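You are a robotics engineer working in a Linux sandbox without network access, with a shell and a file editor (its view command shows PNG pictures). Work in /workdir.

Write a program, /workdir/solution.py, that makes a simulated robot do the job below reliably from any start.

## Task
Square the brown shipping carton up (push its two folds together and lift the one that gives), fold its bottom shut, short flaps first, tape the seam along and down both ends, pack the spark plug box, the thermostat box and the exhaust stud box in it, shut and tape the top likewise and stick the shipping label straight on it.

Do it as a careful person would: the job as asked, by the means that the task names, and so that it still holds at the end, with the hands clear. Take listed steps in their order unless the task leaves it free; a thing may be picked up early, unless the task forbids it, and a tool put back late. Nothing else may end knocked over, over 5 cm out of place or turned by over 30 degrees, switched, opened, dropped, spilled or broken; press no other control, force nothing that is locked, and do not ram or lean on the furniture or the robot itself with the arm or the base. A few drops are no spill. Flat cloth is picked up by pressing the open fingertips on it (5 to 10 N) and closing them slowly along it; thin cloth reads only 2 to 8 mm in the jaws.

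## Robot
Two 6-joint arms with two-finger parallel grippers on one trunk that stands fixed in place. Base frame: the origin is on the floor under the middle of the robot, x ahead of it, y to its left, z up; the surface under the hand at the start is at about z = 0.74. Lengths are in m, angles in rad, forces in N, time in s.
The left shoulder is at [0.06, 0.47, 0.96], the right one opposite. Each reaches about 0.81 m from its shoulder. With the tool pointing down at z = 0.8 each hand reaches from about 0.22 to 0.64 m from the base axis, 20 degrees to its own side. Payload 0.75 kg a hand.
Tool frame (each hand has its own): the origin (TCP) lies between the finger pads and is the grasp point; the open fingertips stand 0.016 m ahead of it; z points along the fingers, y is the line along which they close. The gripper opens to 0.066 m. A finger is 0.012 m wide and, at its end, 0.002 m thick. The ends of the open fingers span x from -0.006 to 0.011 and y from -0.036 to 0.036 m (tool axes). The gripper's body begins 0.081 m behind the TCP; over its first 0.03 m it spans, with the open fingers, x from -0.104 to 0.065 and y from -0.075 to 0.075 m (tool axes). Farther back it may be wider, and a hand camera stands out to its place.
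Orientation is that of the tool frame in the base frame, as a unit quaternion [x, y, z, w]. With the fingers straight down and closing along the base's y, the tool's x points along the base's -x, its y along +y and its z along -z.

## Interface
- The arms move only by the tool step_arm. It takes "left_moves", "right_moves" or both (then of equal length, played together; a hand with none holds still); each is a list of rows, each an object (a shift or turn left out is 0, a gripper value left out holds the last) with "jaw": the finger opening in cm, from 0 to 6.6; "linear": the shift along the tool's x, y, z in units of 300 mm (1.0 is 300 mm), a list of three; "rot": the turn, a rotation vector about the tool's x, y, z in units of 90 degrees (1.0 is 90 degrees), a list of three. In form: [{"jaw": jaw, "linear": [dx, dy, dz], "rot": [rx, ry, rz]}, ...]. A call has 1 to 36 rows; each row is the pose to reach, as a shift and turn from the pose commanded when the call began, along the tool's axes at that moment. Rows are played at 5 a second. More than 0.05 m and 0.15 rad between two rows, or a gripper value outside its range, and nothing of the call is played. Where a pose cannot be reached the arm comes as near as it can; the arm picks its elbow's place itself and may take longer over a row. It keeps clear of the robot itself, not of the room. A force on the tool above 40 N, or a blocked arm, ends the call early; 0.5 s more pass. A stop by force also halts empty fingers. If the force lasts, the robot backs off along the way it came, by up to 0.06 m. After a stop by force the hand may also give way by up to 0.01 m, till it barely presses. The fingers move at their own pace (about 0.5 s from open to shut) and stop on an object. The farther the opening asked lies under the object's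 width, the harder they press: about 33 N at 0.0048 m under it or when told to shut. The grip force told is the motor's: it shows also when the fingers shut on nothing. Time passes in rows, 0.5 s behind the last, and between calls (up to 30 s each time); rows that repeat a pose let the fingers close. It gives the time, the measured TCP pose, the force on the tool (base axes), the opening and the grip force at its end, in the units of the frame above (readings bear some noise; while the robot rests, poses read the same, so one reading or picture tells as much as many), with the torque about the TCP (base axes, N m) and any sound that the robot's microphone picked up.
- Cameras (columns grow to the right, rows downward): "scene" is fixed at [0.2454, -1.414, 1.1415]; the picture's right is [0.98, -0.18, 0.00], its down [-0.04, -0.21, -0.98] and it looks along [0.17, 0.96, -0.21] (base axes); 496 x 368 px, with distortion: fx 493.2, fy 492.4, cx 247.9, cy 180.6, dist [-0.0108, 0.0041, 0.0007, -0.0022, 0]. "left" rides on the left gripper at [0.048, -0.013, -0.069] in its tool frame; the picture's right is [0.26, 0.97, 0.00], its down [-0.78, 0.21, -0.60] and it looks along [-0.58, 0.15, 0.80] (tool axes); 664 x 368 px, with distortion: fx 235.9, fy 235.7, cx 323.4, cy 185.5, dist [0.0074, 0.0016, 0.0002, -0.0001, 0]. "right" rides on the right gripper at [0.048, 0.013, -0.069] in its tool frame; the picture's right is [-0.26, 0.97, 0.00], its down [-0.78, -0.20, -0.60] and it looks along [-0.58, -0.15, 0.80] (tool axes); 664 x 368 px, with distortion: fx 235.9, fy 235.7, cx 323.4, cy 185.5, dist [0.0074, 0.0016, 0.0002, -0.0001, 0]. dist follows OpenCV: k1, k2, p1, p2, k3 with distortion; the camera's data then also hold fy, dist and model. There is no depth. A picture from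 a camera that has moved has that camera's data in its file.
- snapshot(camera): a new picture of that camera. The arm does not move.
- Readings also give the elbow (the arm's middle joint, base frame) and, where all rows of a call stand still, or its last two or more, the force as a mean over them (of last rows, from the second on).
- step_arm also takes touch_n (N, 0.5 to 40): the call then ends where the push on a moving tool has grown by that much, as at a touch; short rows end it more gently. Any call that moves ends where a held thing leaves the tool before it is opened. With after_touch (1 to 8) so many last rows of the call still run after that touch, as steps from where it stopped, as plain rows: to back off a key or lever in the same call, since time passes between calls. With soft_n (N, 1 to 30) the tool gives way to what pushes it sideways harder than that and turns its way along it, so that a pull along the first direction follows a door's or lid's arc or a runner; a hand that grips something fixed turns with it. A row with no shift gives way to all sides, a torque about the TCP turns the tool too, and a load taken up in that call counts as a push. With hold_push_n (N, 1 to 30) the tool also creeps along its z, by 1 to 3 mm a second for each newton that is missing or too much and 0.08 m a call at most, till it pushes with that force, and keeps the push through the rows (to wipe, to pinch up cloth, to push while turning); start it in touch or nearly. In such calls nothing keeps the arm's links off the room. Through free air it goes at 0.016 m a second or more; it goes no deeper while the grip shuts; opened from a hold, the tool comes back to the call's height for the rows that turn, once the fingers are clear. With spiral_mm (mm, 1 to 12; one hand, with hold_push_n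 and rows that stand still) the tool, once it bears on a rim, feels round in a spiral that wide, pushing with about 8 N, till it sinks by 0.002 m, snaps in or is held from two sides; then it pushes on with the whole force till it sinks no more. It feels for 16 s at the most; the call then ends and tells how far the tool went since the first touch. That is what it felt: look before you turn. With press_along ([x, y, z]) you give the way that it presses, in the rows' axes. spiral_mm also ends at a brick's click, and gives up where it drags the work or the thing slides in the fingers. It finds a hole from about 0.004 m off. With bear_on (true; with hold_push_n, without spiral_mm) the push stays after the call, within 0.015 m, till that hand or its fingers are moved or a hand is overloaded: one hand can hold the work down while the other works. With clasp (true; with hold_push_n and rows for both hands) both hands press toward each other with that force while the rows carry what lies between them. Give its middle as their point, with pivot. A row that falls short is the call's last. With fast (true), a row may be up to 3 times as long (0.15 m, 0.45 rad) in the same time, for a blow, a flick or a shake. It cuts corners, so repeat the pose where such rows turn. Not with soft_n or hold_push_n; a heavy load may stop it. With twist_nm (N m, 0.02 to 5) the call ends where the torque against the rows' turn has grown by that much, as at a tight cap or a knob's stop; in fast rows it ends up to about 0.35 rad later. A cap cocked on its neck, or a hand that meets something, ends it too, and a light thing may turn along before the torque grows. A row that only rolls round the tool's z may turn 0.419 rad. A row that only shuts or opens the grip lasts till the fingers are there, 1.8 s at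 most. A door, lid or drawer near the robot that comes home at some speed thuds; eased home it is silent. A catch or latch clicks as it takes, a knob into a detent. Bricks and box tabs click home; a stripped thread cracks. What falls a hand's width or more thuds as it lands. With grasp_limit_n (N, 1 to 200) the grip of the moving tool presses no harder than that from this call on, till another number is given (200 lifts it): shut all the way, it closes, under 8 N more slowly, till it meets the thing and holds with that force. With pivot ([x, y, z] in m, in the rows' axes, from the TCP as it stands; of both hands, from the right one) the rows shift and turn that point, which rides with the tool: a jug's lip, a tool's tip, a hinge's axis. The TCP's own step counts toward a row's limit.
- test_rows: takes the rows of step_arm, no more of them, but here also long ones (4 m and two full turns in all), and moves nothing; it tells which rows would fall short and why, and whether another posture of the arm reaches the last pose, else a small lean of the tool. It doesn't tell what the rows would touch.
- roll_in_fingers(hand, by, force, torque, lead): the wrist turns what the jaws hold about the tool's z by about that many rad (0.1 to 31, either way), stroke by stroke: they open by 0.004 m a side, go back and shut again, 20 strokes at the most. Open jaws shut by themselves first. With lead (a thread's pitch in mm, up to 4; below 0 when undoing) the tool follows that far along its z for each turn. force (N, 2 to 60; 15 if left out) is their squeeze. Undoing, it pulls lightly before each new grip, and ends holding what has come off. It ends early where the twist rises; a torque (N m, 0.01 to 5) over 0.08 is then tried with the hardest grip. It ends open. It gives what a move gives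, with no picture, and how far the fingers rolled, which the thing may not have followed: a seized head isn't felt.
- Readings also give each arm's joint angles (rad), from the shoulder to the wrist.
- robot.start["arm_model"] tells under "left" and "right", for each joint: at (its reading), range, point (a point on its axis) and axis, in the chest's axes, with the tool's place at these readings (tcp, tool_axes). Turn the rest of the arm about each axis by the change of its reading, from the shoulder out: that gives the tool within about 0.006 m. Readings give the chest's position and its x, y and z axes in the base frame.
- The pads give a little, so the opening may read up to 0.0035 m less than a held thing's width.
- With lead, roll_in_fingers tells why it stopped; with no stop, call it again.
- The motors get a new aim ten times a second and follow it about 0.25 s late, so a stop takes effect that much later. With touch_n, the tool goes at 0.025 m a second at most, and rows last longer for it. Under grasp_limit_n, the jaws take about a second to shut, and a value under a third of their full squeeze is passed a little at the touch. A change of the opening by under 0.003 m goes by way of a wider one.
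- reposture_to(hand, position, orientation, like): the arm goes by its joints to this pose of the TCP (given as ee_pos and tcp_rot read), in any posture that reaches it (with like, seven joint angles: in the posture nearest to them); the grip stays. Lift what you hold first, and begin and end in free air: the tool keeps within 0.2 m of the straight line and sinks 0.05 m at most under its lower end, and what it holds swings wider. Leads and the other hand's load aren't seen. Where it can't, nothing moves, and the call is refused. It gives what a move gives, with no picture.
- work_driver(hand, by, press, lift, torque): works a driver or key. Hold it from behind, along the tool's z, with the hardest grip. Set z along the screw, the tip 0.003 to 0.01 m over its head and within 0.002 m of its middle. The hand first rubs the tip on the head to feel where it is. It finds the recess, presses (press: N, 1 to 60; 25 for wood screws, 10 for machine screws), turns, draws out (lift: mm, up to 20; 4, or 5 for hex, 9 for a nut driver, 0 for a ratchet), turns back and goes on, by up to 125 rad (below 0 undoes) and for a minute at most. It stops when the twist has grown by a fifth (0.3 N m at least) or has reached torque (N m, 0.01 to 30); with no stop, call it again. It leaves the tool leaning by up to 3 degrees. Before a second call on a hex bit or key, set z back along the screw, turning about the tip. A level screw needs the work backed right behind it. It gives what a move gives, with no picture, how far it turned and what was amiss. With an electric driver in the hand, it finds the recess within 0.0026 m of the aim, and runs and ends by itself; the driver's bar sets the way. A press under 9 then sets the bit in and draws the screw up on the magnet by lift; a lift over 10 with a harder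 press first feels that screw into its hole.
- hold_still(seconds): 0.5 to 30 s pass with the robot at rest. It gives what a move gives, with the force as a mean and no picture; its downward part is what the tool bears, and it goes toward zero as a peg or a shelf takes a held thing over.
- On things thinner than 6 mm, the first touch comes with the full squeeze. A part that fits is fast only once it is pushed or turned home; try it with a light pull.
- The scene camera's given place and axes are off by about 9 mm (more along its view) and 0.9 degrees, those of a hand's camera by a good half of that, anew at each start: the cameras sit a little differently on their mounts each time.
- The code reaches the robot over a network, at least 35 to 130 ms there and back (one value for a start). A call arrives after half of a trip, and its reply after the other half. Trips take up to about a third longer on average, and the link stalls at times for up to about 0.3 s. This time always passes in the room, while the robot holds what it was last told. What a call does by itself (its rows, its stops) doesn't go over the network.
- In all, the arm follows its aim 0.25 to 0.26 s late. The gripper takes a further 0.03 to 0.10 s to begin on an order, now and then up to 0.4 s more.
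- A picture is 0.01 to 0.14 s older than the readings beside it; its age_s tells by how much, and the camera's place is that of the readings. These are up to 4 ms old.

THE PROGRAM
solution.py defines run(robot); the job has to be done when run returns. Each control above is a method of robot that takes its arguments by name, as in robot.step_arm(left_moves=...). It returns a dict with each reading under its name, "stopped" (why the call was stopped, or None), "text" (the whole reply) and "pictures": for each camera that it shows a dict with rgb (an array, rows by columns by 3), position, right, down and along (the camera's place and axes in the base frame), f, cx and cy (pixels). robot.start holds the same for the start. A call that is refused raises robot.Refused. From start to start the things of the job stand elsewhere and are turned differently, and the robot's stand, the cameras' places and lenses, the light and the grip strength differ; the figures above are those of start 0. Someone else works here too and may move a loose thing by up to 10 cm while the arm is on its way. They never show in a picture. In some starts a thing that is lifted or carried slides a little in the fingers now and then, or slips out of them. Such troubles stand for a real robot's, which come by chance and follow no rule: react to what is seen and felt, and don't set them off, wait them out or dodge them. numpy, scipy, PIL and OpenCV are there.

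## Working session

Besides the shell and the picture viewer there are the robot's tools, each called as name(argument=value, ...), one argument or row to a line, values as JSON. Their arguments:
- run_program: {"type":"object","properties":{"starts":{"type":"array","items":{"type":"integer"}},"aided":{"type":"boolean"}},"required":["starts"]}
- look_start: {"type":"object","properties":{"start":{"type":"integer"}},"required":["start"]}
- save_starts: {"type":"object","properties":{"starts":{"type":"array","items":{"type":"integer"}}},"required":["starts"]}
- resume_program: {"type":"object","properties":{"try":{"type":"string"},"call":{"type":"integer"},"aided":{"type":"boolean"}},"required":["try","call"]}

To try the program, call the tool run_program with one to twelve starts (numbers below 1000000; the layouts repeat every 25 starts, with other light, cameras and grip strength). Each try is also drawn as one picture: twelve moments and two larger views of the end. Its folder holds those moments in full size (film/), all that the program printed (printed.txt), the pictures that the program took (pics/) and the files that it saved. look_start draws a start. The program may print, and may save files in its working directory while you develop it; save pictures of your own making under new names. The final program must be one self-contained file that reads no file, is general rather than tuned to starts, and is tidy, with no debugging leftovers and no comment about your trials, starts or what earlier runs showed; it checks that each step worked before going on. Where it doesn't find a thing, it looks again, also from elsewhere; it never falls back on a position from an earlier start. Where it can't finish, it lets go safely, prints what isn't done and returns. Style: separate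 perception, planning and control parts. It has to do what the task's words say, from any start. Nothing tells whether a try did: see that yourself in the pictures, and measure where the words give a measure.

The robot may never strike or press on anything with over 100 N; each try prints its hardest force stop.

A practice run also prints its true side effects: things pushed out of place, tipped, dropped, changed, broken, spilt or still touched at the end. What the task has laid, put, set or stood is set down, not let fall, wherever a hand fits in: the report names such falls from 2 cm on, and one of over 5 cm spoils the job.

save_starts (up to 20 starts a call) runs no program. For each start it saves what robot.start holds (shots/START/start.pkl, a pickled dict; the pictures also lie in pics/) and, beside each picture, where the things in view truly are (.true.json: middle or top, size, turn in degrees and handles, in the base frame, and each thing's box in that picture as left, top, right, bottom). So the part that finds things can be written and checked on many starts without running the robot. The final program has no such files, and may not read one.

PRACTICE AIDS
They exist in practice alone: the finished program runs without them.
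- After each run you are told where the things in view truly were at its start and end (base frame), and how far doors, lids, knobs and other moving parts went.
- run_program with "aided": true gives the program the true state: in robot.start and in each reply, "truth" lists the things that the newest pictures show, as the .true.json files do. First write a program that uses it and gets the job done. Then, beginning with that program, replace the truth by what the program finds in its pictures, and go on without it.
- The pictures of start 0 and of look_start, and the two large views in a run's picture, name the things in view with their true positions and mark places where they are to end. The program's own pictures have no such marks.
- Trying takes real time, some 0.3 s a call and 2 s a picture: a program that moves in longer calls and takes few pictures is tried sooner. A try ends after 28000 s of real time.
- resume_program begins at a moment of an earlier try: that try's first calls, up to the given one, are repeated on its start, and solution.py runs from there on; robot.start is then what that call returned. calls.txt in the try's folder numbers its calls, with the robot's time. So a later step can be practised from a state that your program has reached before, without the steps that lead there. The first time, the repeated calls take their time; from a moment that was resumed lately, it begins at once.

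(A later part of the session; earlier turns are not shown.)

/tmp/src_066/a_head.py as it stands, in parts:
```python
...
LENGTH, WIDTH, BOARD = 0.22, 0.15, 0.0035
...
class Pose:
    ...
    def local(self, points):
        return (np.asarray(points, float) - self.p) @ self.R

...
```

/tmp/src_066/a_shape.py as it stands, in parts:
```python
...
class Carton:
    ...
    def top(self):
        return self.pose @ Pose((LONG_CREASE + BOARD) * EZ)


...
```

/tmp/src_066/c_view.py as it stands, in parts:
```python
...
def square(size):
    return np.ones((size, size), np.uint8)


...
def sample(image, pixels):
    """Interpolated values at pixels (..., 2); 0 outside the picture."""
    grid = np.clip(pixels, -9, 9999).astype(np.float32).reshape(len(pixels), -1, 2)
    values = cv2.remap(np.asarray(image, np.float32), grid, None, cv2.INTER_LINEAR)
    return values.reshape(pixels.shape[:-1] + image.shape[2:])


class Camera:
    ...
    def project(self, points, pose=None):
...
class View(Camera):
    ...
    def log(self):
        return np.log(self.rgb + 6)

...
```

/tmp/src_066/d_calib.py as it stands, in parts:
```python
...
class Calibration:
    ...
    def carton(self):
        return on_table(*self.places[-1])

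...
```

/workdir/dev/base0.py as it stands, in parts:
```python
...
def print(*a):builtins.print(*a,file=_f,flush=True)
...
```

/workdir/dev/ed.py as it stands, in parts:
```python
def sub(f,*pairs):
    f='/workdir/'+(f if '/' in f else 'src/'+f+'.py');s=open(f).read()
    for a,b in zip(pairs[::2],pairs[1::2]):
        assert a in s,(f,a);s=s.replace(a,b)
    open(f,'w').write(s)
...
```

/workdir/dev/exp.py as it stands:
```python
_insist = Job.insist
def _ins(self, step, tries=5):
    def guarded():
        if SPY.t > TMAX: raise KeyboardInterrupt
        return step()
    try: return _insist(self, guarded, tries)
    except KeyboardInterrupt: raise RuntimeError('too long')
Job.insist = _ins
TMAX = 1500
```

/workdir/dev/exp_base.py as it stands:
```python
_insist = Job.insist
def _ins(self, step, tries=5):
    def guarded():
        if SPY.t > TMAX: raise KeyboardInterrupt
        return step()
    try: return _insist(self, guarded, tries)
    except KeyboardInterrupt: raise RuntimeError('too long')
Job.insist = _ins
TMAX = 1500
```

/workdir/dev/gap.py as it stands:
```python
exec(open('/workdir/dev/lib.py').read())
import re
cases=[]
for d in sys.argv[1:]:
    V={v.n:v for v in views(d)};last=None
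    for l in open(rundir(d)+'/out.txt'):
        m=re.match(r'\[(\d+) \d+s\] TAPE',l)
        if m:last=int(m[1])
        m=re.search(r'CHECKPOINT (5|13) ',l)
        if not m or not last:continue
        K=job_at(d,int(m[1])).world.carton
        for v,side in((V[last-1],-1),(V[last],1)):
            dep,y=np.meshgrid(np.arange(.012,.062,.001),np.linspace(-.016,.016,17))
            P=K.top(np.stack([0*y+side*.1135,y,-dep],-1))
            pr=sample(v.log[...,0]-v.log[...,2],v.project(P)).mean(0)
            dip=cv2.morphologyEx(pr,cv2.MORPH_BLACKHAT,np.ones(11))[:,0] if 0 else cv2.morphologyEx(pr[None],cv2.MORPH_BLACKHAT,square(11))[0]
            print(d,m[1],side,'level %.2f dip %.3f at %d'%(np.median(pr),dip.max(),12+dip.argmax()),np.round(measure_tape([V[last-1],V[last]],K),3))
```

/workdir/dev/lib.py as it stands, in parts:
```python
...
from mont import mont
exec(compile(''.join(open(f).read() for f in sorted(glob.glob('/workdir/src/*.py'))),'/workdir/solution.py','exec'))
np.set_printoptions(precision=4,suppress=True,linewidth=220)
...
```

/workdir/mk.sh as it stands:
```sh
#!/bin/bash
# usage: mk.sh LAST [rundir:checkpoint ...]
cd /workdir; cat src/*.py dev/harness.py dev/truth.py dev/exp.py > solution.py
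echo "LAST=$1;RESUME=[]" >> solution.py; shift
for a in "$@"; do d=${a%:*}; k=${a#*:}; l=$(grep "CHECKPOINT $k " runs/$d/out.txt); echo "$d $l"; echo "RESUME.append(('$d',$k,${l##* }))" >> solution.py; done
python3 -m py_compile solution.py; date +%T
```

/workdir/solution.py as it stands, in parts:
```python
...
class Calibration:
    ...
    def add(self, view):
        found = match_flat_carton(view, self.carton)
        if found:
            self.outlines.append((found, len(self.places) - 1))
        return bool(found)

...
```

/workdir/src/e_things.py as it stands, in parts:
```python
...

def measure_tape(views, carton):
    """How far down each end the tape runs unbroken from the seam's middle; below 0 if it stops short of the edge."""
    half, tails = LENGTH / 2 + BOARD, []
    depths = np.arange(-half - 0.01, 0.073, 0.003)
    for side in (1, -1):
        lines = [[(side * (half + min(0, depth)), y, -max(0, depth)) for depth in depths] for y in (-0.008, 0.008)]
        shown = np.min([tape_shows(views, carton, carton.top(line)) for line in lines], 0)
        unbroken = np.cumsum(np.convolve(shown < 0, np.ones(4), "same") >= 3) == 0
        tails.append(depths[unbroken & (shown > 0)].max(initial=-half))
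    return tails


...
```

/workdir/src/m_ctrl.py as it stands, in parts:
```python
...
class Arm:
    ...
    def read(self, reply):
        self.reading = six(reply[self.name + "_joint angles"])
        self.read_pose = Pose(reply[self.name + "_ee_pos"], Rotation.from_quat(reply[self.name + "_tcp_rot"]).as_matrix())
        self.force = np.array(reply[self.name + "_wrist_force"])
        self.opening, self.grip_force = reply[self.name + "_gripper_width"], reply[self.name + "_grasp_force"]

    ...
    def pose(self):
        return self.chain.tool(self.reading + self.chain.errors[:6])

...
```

```bash
cd /workdir; export OMP_NUM_THREADS=1; python3 - <<'E'
exec(open('/workdir/dev/ed.py').read())
sub('e_things','''def measure_tape(views, carton):''','''def tape_parting(views, carton, side):
    """The depth on an end at which a thin bare line parts the tape from that of the other seam, if there is one."""
    depths, across = np.meshgrid(np.arange(0.012, 0.058, 0.001), np.linspace(-0.016, 0.016, 17))
    points = carton.top(np.stack([0 * across + side * (LENGTH / 2 + BOARD), across, -depths], -1))
    view = max(views, key=lambda view: side * carton.top.local(view.pose.p)[0])
    warmth = sample(view.log[..., 0] - view.log[..., 2], view.project(points)).mean(0, keepdims=True)
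    dip = cv2.morphologyEx(warmth, cv2.MORPH_BLACKHAT, square(11))[0, :-7]
    return depths[0, dip.argmax()] if dip.max() > 0.1 else np.inf


def measure_tape(views, carton):''','''        tails.append(depths[unbroken & (shown > 0)].max(initial=-half))''','''        tails.append(min(depths[unbroken & (shown > 0)].max(initial=-half), tape_parting(views, carton, side)))''')
E
python3 dev/gap.py 066_start31 066_start34 060_start30 | grep -v " -1 "; cat src/a_shape.py src/d_calib.py
```

```text
066_start31 5 1 level 1.33 dip 0.310 at 61 [0.063 0.066]
066_start31 13 1 level 1.28 dip 0.009 at 17 [0.072 0.072]
066_start34 5 1 level 1.13 dip 0.011 at 21 [0.066 0.063]
066_start34 13 1 level 1.11 dip 0.021 at 61 [0.072 0.043]
060_start30 5 1 level 1.21 dip 0.322 at 61 [0.06  0.066]
060_start30 13 1 level 1.25 dip 0.008 at 27 [0.072 0.072]

CUBE = np.mgrid[0:2, 0:2, 0:2].reshape(3, -1).T - 0.5
CUBE_EDGES = np.array([p for p in product((-3, -1, 1, 3), repeat=3) if np.abs(p).sum() > 6]) / 6


class Block:
    """A cuboid: the pose of its middle and its size."""

    def __init__(self, pose, size):
        self.pose, self.size = pose, np.array(size, float)

    @property
    def corners(self):
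        return self.pose(CUBE * self.size)

    @property
    def edges(self):
        return self.pose(CUBE_EDGES * self.size)

    def at(self, pose):
        return Block(pose @ self.pose, self.size)

    @property
    def spheres(self):
        """Spheres that roughly fill it."""
        radius = np.clip(self.size.min() / 2, 0.002, 0.01)
        steps = [np.linspace(-1, 1, int(np.ceil(side / 0.035)) + (side > 0.01)) * max(0, side / 2 - radius) for side in self.size]
        return Spheres([(*point, radius) for point in product(*steps)]).at(self.pose)

    def hides(self, eye, points):
        """Whether it stands between the eye and each of the points."""
        start = self.pose.local(eye)
        run = self.pose.local(points) - start + 1e-12
        near, far = np.sort([(-self.size / 2 - start) / run, (self.size / 2 - start) / run], axis=0)
        return np.maximum(near.max(-1), 0) < np.minimum(far.min(-1), 0.97)

    def distance(self, points):
        out = np.abs(self.pose.local(points)) - self.size / 2
        return np.linalg.norm(np.maximum(out, 0), axis=-1) + np.minimum(out.max(-1), 0)


class Spheres:
    """Spheres, as rows of x, y, z and radius, that together cover a thing."""

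    def __init__(self, *rows):
        self.rows = np.vstack([np.zeros((0, 4)), *rows])
        self.centres, self.radii = self.rows[:, :3], self.rows[:, 3]

    def at(self, pose):
        return Spheres(np.column_stack([pose(self.centres), self.radii]))

    def distance(self, points):
        return (np.linalg.norm(points[..., None, :] - self.centres, axis=-1) - self.radii).min(-1)

    def gaps(self, obstacles):
        return np.array([(obstacle.distance(self.centres) - self.radii).min() for obstacle in obstacles])


def standing(place, size):
    return Block(on_table(*place, size[2] / 2), size)


def cylinder(x, y, radius, *heights):
    return np.array([vec(x, y, z) + radius * direction(a) for z in heights for a in np.arange(0, 360, 15) * DEG])


SHUT_FLAP = 75 * DEG


class Carton:
    """The carton about its middle: x along its length, z along the tube. Its walls 0 to 3 face -y, +x, +y and -x;
    skew is the angle between the first two, and flaps holds the folding angles at the +z end and at the -z end."""

    def __init__(self, pose, skew=np.pi / 2, flaps=np.zeros((2, 4))):
        self.pose, self.skew, self.flaps = pose, skew, np.array(flaps, float)

    def wall(self, k):
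        """The middle of a wall's inner face: x along it, y inward, z along the tube."""
        across = vec(np.cos(self.skew), np.sin(self.skew), 0)
        middle = (-across * WIDTH, EX * LENGTH, across * WIDTH, -EX * LENGTH)[k] / 2
        return self.pose @ Pose(middle, rot_z(k // 2 * np.pi + k % 2 * self.skew))

    def flap(self, k, end=0, angle=None):
        """The middle of a flap's crease: x along it, y out of the flap's inner face, z toward its edge."""
        angle = self.flaps[end, k] if angle is None else angle
        crease = Pose(EZ * (SHORT_CREASE if k % 2 else LONG_CREASE), rot_x(-angle))
        return self.wall(k) @ Pose(R=rot_y(np.pi * end)) @ crease

    def panels(self):
        """The four walls, then the flaps of both ends, as Blocks."""
        spans, heights = (LENGTH, WIDTH) * 2, (2 * LONG_CREASE, 2 * SHORT_CREASE) * 2
        walls = [Block(self.wall(k) @ Pose(-EY * BOARD / 2), (spans[k], BOARD, heights[k])) for k in range(4)]
        return walls + [Block(self.flap(k, end) @ Pose((0, -BOARD / 2, FLAP / 2)), (spans[k] - 2 * SLOT, BOARD, FLAP))
                        for end in (0, 1) for k in range(4)]

    def moved(self, pose):
        return Carton(pose, self.skew, self.flaps)

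    def folded(self, short, long):
        return Carton(self.pose, self.skew, [(long, short) * 2, self.flaps[1]])

    def resting(self, gap=0.0):
        """Lowered or raised until it rests on the table."""
        return self.moved(self.pose + (TABLE + gap - min(panel.corners[:, 2].min() for panel in self.panels())) * EZ)

    def turned_over(self):
        """The same carton, described with its ends swapped."""
        return Carton(self.pose @ Pose(R=rot_x(np.pi)), np.pi - self.skew, self.flaps[::-1, [2, 1, 0, 3]])

    @property
    def upright(self):
        return self.pose.R[2, 2] > 0.9

    @property
    def top(self):
        return self.pose @ Pose((LONG_CREASE + BOARD) * EZ)


def lying_carton(flat, skew):
    """The carton opened to this angle from where it lay flat."""
    return Carton(flat @ Pose((WIDTH / 2 * (np.cos(skew) - 1), 0, BOARD + WIDTH / 2 * np.sin(skew)), rot_x(np.pi / 2)), skew)


def flat_under(carton):
    """Where a carton that lies on its side would lie if it were flat."""
    return carton.pose @ lying_carton(Pose(), carton.skew).pose.inverse()

# =============================================================================
# Perception: the flat carton, and the arms' calibration on it
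# =============================================================================
# The flat carton's frame: origin in its middle on the table, x from the low fold to the raised one.

FLAT_HALF = (LENGTH + WIDTH) / 2
FLAT_TOP = 2 * BOARD + WIDTH * np.sin(2 * DEG)
ERROR_SPREAD = np.concatenate([vec(0.4, 0.3, 0.3, 2.5, 2.5, 3) * DEG, vec(4, 4, 6, 6, 6, 5, 3, 3, 3) * 1e-3])
# A misread wrist turns the tool more than it shifts its tip: errors at the arm's foot make up for the rest.
ERROR_MIX = np.eye(15)
ERROR_MIX[0, 3], ERROR_MIX[12, 4] = -0.33, HAND


def flat_outline():
    """Edge points of the flat carton's upper layer, their directions, and which of them line a slot."""
    low, high, crease = -FLAT_HALF, FLAT_HALF, WIDTH - FLAT_HALF
    short, long = SHORT_CREASE + FLAP, LONG_CREASE + FLAP
    runs = [[(low + 0.001, 0), (low + 0.001, 0.045)], [(high - 0.001, 0.049), (high - 0.001, 0)],
            [(low + SLOT, 0.05), (low + SLOT, short), (crease - SLOT, short), (crease - SLOT, 0.056)],
            [(crease + SLOT, 0.056), (crease + SLOT, long), (high - SLOT, long), (high - SLOT, 0.054)]]
    runs += [[(x, -y) for x, y in run[::-1]] for run in runs]
    runs = [[(x, y, np.interp(x, [low, crease], [2 * BOARD, FLAT_TOP])) for x, y in run] for run in runs]
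    points, tangents = edge_points([pair for run in runs for pair in zip(run, run[1:])], 0.007)
    return points, tangents, (np.abs(points[:, 0] - crease) < 0.004) & (np.abs(tangents[:, 1]) > 0.9)


def finger_outline():
    """Edge points of the open fingers that the hand's camera sees against the room, in the tool frame."""
    sides = [[(-0.0186, 0.0368, -0.039), (-0.0017, 0.0328, 0.014)], [(0.0004, 0.0327, 0.016), (0.007, 0.0327, 0.016)]]
    sides += [[(x, -y, z) for x, y, z in side[::-1]] for side in sides]
    parts = [edge_points([side], spacing) for side, spacing in zip(sides, [0.003, 0.0008] * 2)]
    return np.vstack([p for p, _ in parts]), np.vstack([t for _, t in parts])


def find_flat_carton(views):
    """The flat carton's rough x, y and yaw, or None."""
    top = TopView(0.01, cell=0.005)
    place, fit = top.best(top.votes(views, lambda view: view.mask("card")),
                          lambda x, y: framed(x, y, FLAT_HALF, 0.125, 0.025), 0.26, np.arange(-180, 0, 3) * DEG)
    return place if fit > 0.55 else None


class Matches:
    """Model points with the edges found for them in one view."""

    def __init__(self, view, points, pixels, normals):
        self.view, self.points, self.pixels, self.normals = view.camera, points, pixels, normals

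    def misfit(self, camera):
        """Distances in pixels, for a camera pose given in the points' frame."""
        return ((self.view.project(self.points, camera) - self.pixels) * self.normals).sum(1)


def match_flat_carton(view, carton):
    """Follow the flat carton's outline in one view, from a rough pose; None if too little of it shows."""
    points, tangents, slot = flat_outline()
    camera = carton.inverse() @ view.pose
    card, hidden = view.mask("card"), view.robot_mask
    x, y = np.meshgrid(np.arange(-0.21, 0.211, 0.01), np.arange(-0.15, 0.151, 0.01))
    grid, weight = np.stack([x, y, 0 * x + 0.01], -1), framed(x, y, FLAT_HALF, 0.125, 1)
    votes = cv2.blur((2.0 * card - 1).astype(np.float32) * ~hidden, (5, 5))
    tries = [Pose((dx, dy, 0), rot_z(turn)) @ camera for dx in np.arange(-0.04, 0.041, 0.008)
             for dy in np.arange(-0.04, 0.041, 0.008) for turn in np.arange(-8, 9, 4) * DEG]
    camera = max(tries, key=lambda c: (sample(votes, view.project(grid, c)) * weight).sum())
    inside = view.project(grid[weight > 0], camera)
    inside = inside[sample(card, inside) > 0.9]
    if len(inside) < 300:
        return None
    colour = np.median(sample(view.rgb, inside), 0)
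    unlike = np.minimum(np.linalg.norm(view.rgb - colour, axis=2) / np.linalg.norm(colour), 0.4)
    for reach in (20, 12, 7, 4, 3):
        pixels, normals = view.normals(points, tangents, camera)
        pixels, rise = find_steps(unlike, pixels, normals, reach)
        good = (rise > 0.08) & view.shows(pixels, 5) & (sample(hidden, pixels) == 0) & (~slot | (reach < 5))
        found = Matches(view, points[good], pixels[good], normals[good])
        e = robust_fit(lambda e: found.misfit(Pose(e[:3], rot(e[3:])) @ camera), np.zeros(6), 0,
                       vec(0.01, 0.01, 0.005, 0.02, 0.02, 0.03), max(0.5, reach / 6))
        camera = Pose(e[:3], rot(e[3:])) @ camera
    return found if (np.abs(found.misfit(camera)) < 1).sum() > 55 else None


def match_fingers(views):
    """Find the open fingers' outline, which is all that stays dark in these views of one camera."""
    view, chain = views[0], views[0].chain
    points, tangents = finger_outline()
    bright = np.mean([v.rgb[..., 1] for v in views], 0)
    shifts = np.mgrid[-15:16:1.5, -12:13:1.5, -21:22:1.5].reshape(3, -1).T * 1e-3
    nominal = CAMERA_MOUNT[chain.name]
    _, normals = view.normals(points, tangents, nominal)
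    pixels, level = view.project(points - shifts[:, None], nominal), np.log(bright + 20)
    contrast = (sample(level, pixels + 3 * normals) - sample(level, pixels - 3 * normals)) * view.shows(pixels, 5)
    errors = np.concatenate([np.zeros(6), shifts[contrast.sum(1).argmax()], np.zeros(6)])
    for reach in (6, 3):
        pixels, normals = view.normals(points, tangents, chain.mount(errors))
        pixels, rise = find_steps(bright, pixels, normals, reach)
        good = (rise > 5) & view.shows(pixels, 7)
        found = Matches(view, points[good], pixels[good], normals[good])
        errors = robust_fit(lambda e: found.misfit(chain.mount(e)), errors, 0, ERROR_SPREAD, 0.5)
    return found


class Calibration:
    """Fits both arms' joint and camera errors, and the flat carton's places, to all outlines seen."""

    def __init__(self, chains):
        self.chains = chains
        self.places = []
        self.outlines = []
        self.fingers = []

    @property
    def carton(self):
        return on_table(*self.places[-1])

    def add(self, view):
        found = match_flat_carton(view, self.carton)
        if found:
            self.outlines.append((found, len(self.places) - 1))
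        return bool(found)

    def relocate(self, views):
        """Take up views of the flat carton, which may have moved; gives whether it was found."""
        for place in (self.places[-1], find_flat_carton(views)):
            if place is not None:
                self.places.append(place)
                count = sum([self.add(view) for view in views])
                if count and self.solve()[-count:].max() > 0.6:
                    return True
                del self.places[-1], self.outlines[len(self.outlines) - count:]
        return False

    def solve(self):
        """Update errors and places; gives for each outline the share of its points that fit."""
        def misfits(x):
            errors = dict(zip(self.chains, x[:30].reshape(2, -1) @ ERROR_MIX.T))
            cartons = [on_table(*place).inverse() for place in x[30:].reshape(-1, 3)]
            return ([m.misfit(cartons[k] @ m.view.chain.camera(m.view.reading, errors[m.view.chain]))
                     for m, k in self.outlines]
                    + [m.misfit(m.view.chain.mount(errors[m.view.chain])) for m in self.fingers])

        x = np.concatenate([np.linalg.solve(ERROR_MIX, chain.errors) for chain in self.chains] + self.places)
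        expected = np.concatenate([np.zeros(30)] + self.places)
        spread = np.concatenate([ERROR_SPREAD] * 2 + [vec(0.05, 0.05, 0.2)] * len(self.places))
        for scale in (6.0, 1.5, 0.8):
            x = robust_fit(lambda x: np.concatenate(misfits(x)), x, expected, spread, scale)
        for chain, errors in zip(self.chains, x[:30].reshape(2, -1)):
            chain.errors = ERROR_MIX @ errors
        self.places = list(x[30:].reshape(-1, 3))
        return np.array([np.mean(np.abs(e) < 1.5) for e in misfits(x)[:len(self.outlines)]])
```

```bash
cd /workdir; export OMP_NUM_THREADS=1; cat > dev/final.py <<'E'
# builds the clean solution.py from src
import glob,ast,re,collections,sys
src=''.join(open(f).read() for f in sorted(glob.glob('/workdir/src/*.py')))
lines=src.split('\n');drop=set()
for n in ast.walk(ast.parse(src)):
    if isinstance(n,ast.Expr) and isinstance(n.value,ast.Call) and getattr(n.value.func,'id','') in('probe','note','scene'):
        drop|=set(range(n.lineno-1,n.end_lineno))
src='\n'.join(l for i,l in enumerate(lines) if i not in drop)
src=re.sub(r'\n+(# ={20,}\n# [^\n]*\n# ={20,}\n)',r'\n\n\n\1',src)
src=re.sub(r'\n{4,}','\n\n\n',src).rstrip('\n')+'\n'
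T=ast.parse(src)
use=collections.Counter()
for n in ast.walk(T):
    if isinstance(n,ast.Name) and isinstance(n.ctx,ast.Load):use[n.id]+=1
    if isinstance(n,ast.Attribute) and isinstance(n.ctx,ast.Load):use[n.attr]+=1
defs=set()
for n in ast.walk(T):
    if isinstance(n,(ast.FunctionDef,ast.ClassDef)):defs.add(n.name)
    if isinstance(n,ast.alias):defs.add(n.asname or n.name)
    if isinstance(n,ast.Attribute) and isinstance(n.ctx,ast.Store):defs.add(n.attr)
    if isinstance(n,ast.Name) and isinstance(n.ctx,ast.Store):defs.add(n.id)
print('unused:',sorted(d for d in defs if not use[d] and not d.startswith('_') and d!='run'))
import builtins
args={a.arg for n in ast.walk(T) if isinstance(n,ast.arguments) for a in n.args+n.kwonlyargs+[x for x in(n.vararg,n.kwarg) if x]}|{n.name for n in ast.walk(T) if isinstance(n,ast.ExceptHandler)}
print('undefined:',sorted({n.id for n in ast.walk(T) if isinstance(n,ast.Name)}-defs-args-set(dir(builtins))))
for f in ast.walk(T):
    if isinstance(f,ast.FunctionDef):
        st={n.id for n in ast.walk(f) if isinstance(n,ast.Name) and isinstance(n.ctx,ast.Store)}|{a.arg for a in f.args.args}|{n.name for n in ast.walk(f) if isinstance(n,ast.ExceptHandler) and n.name}
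        ld={n.id for n in ast.walk(f) if isinstance(n,ast.Name) and isinstance(n.ctx,ast.Load)}
        u=[x for x in st-ld if x not in('self','_')]
        if u:print('local unused',f.name,u)
print(len(src.split('\n')),'lines; longest',max(map(len,src.split('\n'))),'over 120:',sum(len(l)>120 for l in src.split('\n')))
open(sys.argv[1] if sys.argv[1:] else '/workdir/solution.py','w').write(src)
E
python3 dev/final.py /tmp/final.py; sleep 330; cat /tmp/dry.txt
```

```text
unused: []
undefined: []
local unused insist ['trouble']
3092 lines; longest 153 over 120: 60
```

```bash
sleep 120; cat /tmp/dry.txt; pgrep -f dry1 | wc -l
```

```text
3
```

```bash
while pgrep -f dry1.py >/dev/null; do sleep 5; done; cat /tmp/dry.txt
```

```text
0: 937 calls 354 pics 92 hops 2 cpu 58 merit 0.2 390,-160,-90 360,20,-75 380,-185,-62 360,80,-90
1: 953 calls 355 pics 93 hops 4 cpu 50 merit 0.3 350,-180,-96 360,0,-75 360,-170,-59 360,-170,-59
2: 915 calls 335 pics 87 hops 0 cpu 53 merit 0.2 390,-180,-90 360,20,-75 380,-185,-62 380,-185,-62
3: 927 calls 350 pics 90 hops 4 cpu 53 merit 0.2 430,-200,-90 405,0,-67 400,-170,-59 400,-170,-59
4: 969 calls 365 pics 95 hops 4 cpu 47 merit 0.3 350,-180,-96 360,0,-75 360,-170,-59 360,-170,-59
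5: 925 calls 343 pics 87 hops 4 cpu 52 merit 0.3 390,-180,-90 375,0,-67 360,-170,-59 360,-170,-59
6: 993 calls 374 pics 95 hops 8 cpu 66 merit 0.3 335,-180,-96 360,0,-75 360,-170,-59 360,80,-90
7: 954 calls 359 pics 92 hops 4 cpu 47 merit 0.3 350,-180,-96 360,0,-75 360,-170,-59 360,-170,-59
8: 916 calls 341 pics 87 hops 4 cpu 42 merit 0.3 390,-160,-90 375,0,-67 360,-170,-59 360,-170,-59
9: 971 calls 360 pics 95 hops 0 cpu 52 merit 0.2 370,-180,-96 360,0,-75 380,-185,-62 380,-185,-62
10: 941 calls 355 pics 89 hops 4 cpu 57 merit 0.3 390,-180,-90 360,20,-75 360,-170,-59 360,-170,-59
11: 967 calls 359 pics 92 hops 4 cpu 43 merit 0.3 335,-180,-90 360,0,-75 360,-170,-59 360,-170,-59
12: 938 calls 353 pics 89 hops 4 cpu 59 merit 0.3 390,-180,-90 375,0,-67 360,-170,-59 360,-170,-59
13: 911 calls 341 pics 90 hops 1 cpu 47 merit 0.2 370,-180,-96 360,0,-75 380,-185,-62 380,-185,-62
15: 969 calls 365 pics 95 hops 4 cpu 50 merit 0.1 320,-180,-90 360,0,-75 360,-170,-59 360,-170,-59
16: 947 calls 358 pics 92 hops 4 cpu 50 merit 0.3 350,-180,-96 360,0,-75 360,-170,-59 360,-170,-59
17: 914 calls 339 pics 90 hops 0 cpu 45 merit 0.2 370,-180,-96 360,0,-75 380,-185,-62 380,-185,-62
18: 920 calls 341 pics 90 hops 0 cpu 45 merit 0.2 370,-180,-96 360,0,-75 380,-185,-62 380,-185,-62
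19: 934 calls 356 pics 89 hops 6 cpu 55 merit 0.3 390,-180,-90 375,0,-67 360,-170,-59 360,-170,-59
20: 943 calls 358 pics 92 hops 4 cpu 48 merit 0.3 350,-180,-96 360,0,-75 360,-170,-59 360,-170,-59
21: 945 calls 354 pics 93 hops 4 cpu 44 merit 0.3 335,-160,-90 360,0,-75 360,-170,-59 360,-170,-59
22: 966 calls 362 pics 95 hops 2 cpu 63 merit 0.2 390,-180,-90 360,20,-75 380,-185,-62 380,-185,-62
23: 934 calls 354 pics 90 hops 6 cpu 39 merit 0.3 350,-160,-90 360,0,-75 360,-170,-59 360,-170,-59
```

```bash
cd /workdir; sed -i 's/TMAX = 1500/TMAX = 1900/' dev/exp.py dev/exp_base.py; ./mk.sh 14; cp -r src /tmp/src_068; cat dev/s.sh; df -h /workdir | tail -1; du -sh runs
```

```text
08:54:46
#!/bin/bash
# brief of runs
for d in /workdir/runs/$1*; do echo "== $(basename $d)"; grep -E "TROUBLE|Traceback|TAPE|!!|on carton|survey| in -?[0-9]" $d/out.txt | grep -v "heard snap$" | cut -c1-${2:-190}; tail -1 $d/out.txt | cut -c1-60; done
/dev/vda        252G   13G   69G  16% /
7.3G	runs
```

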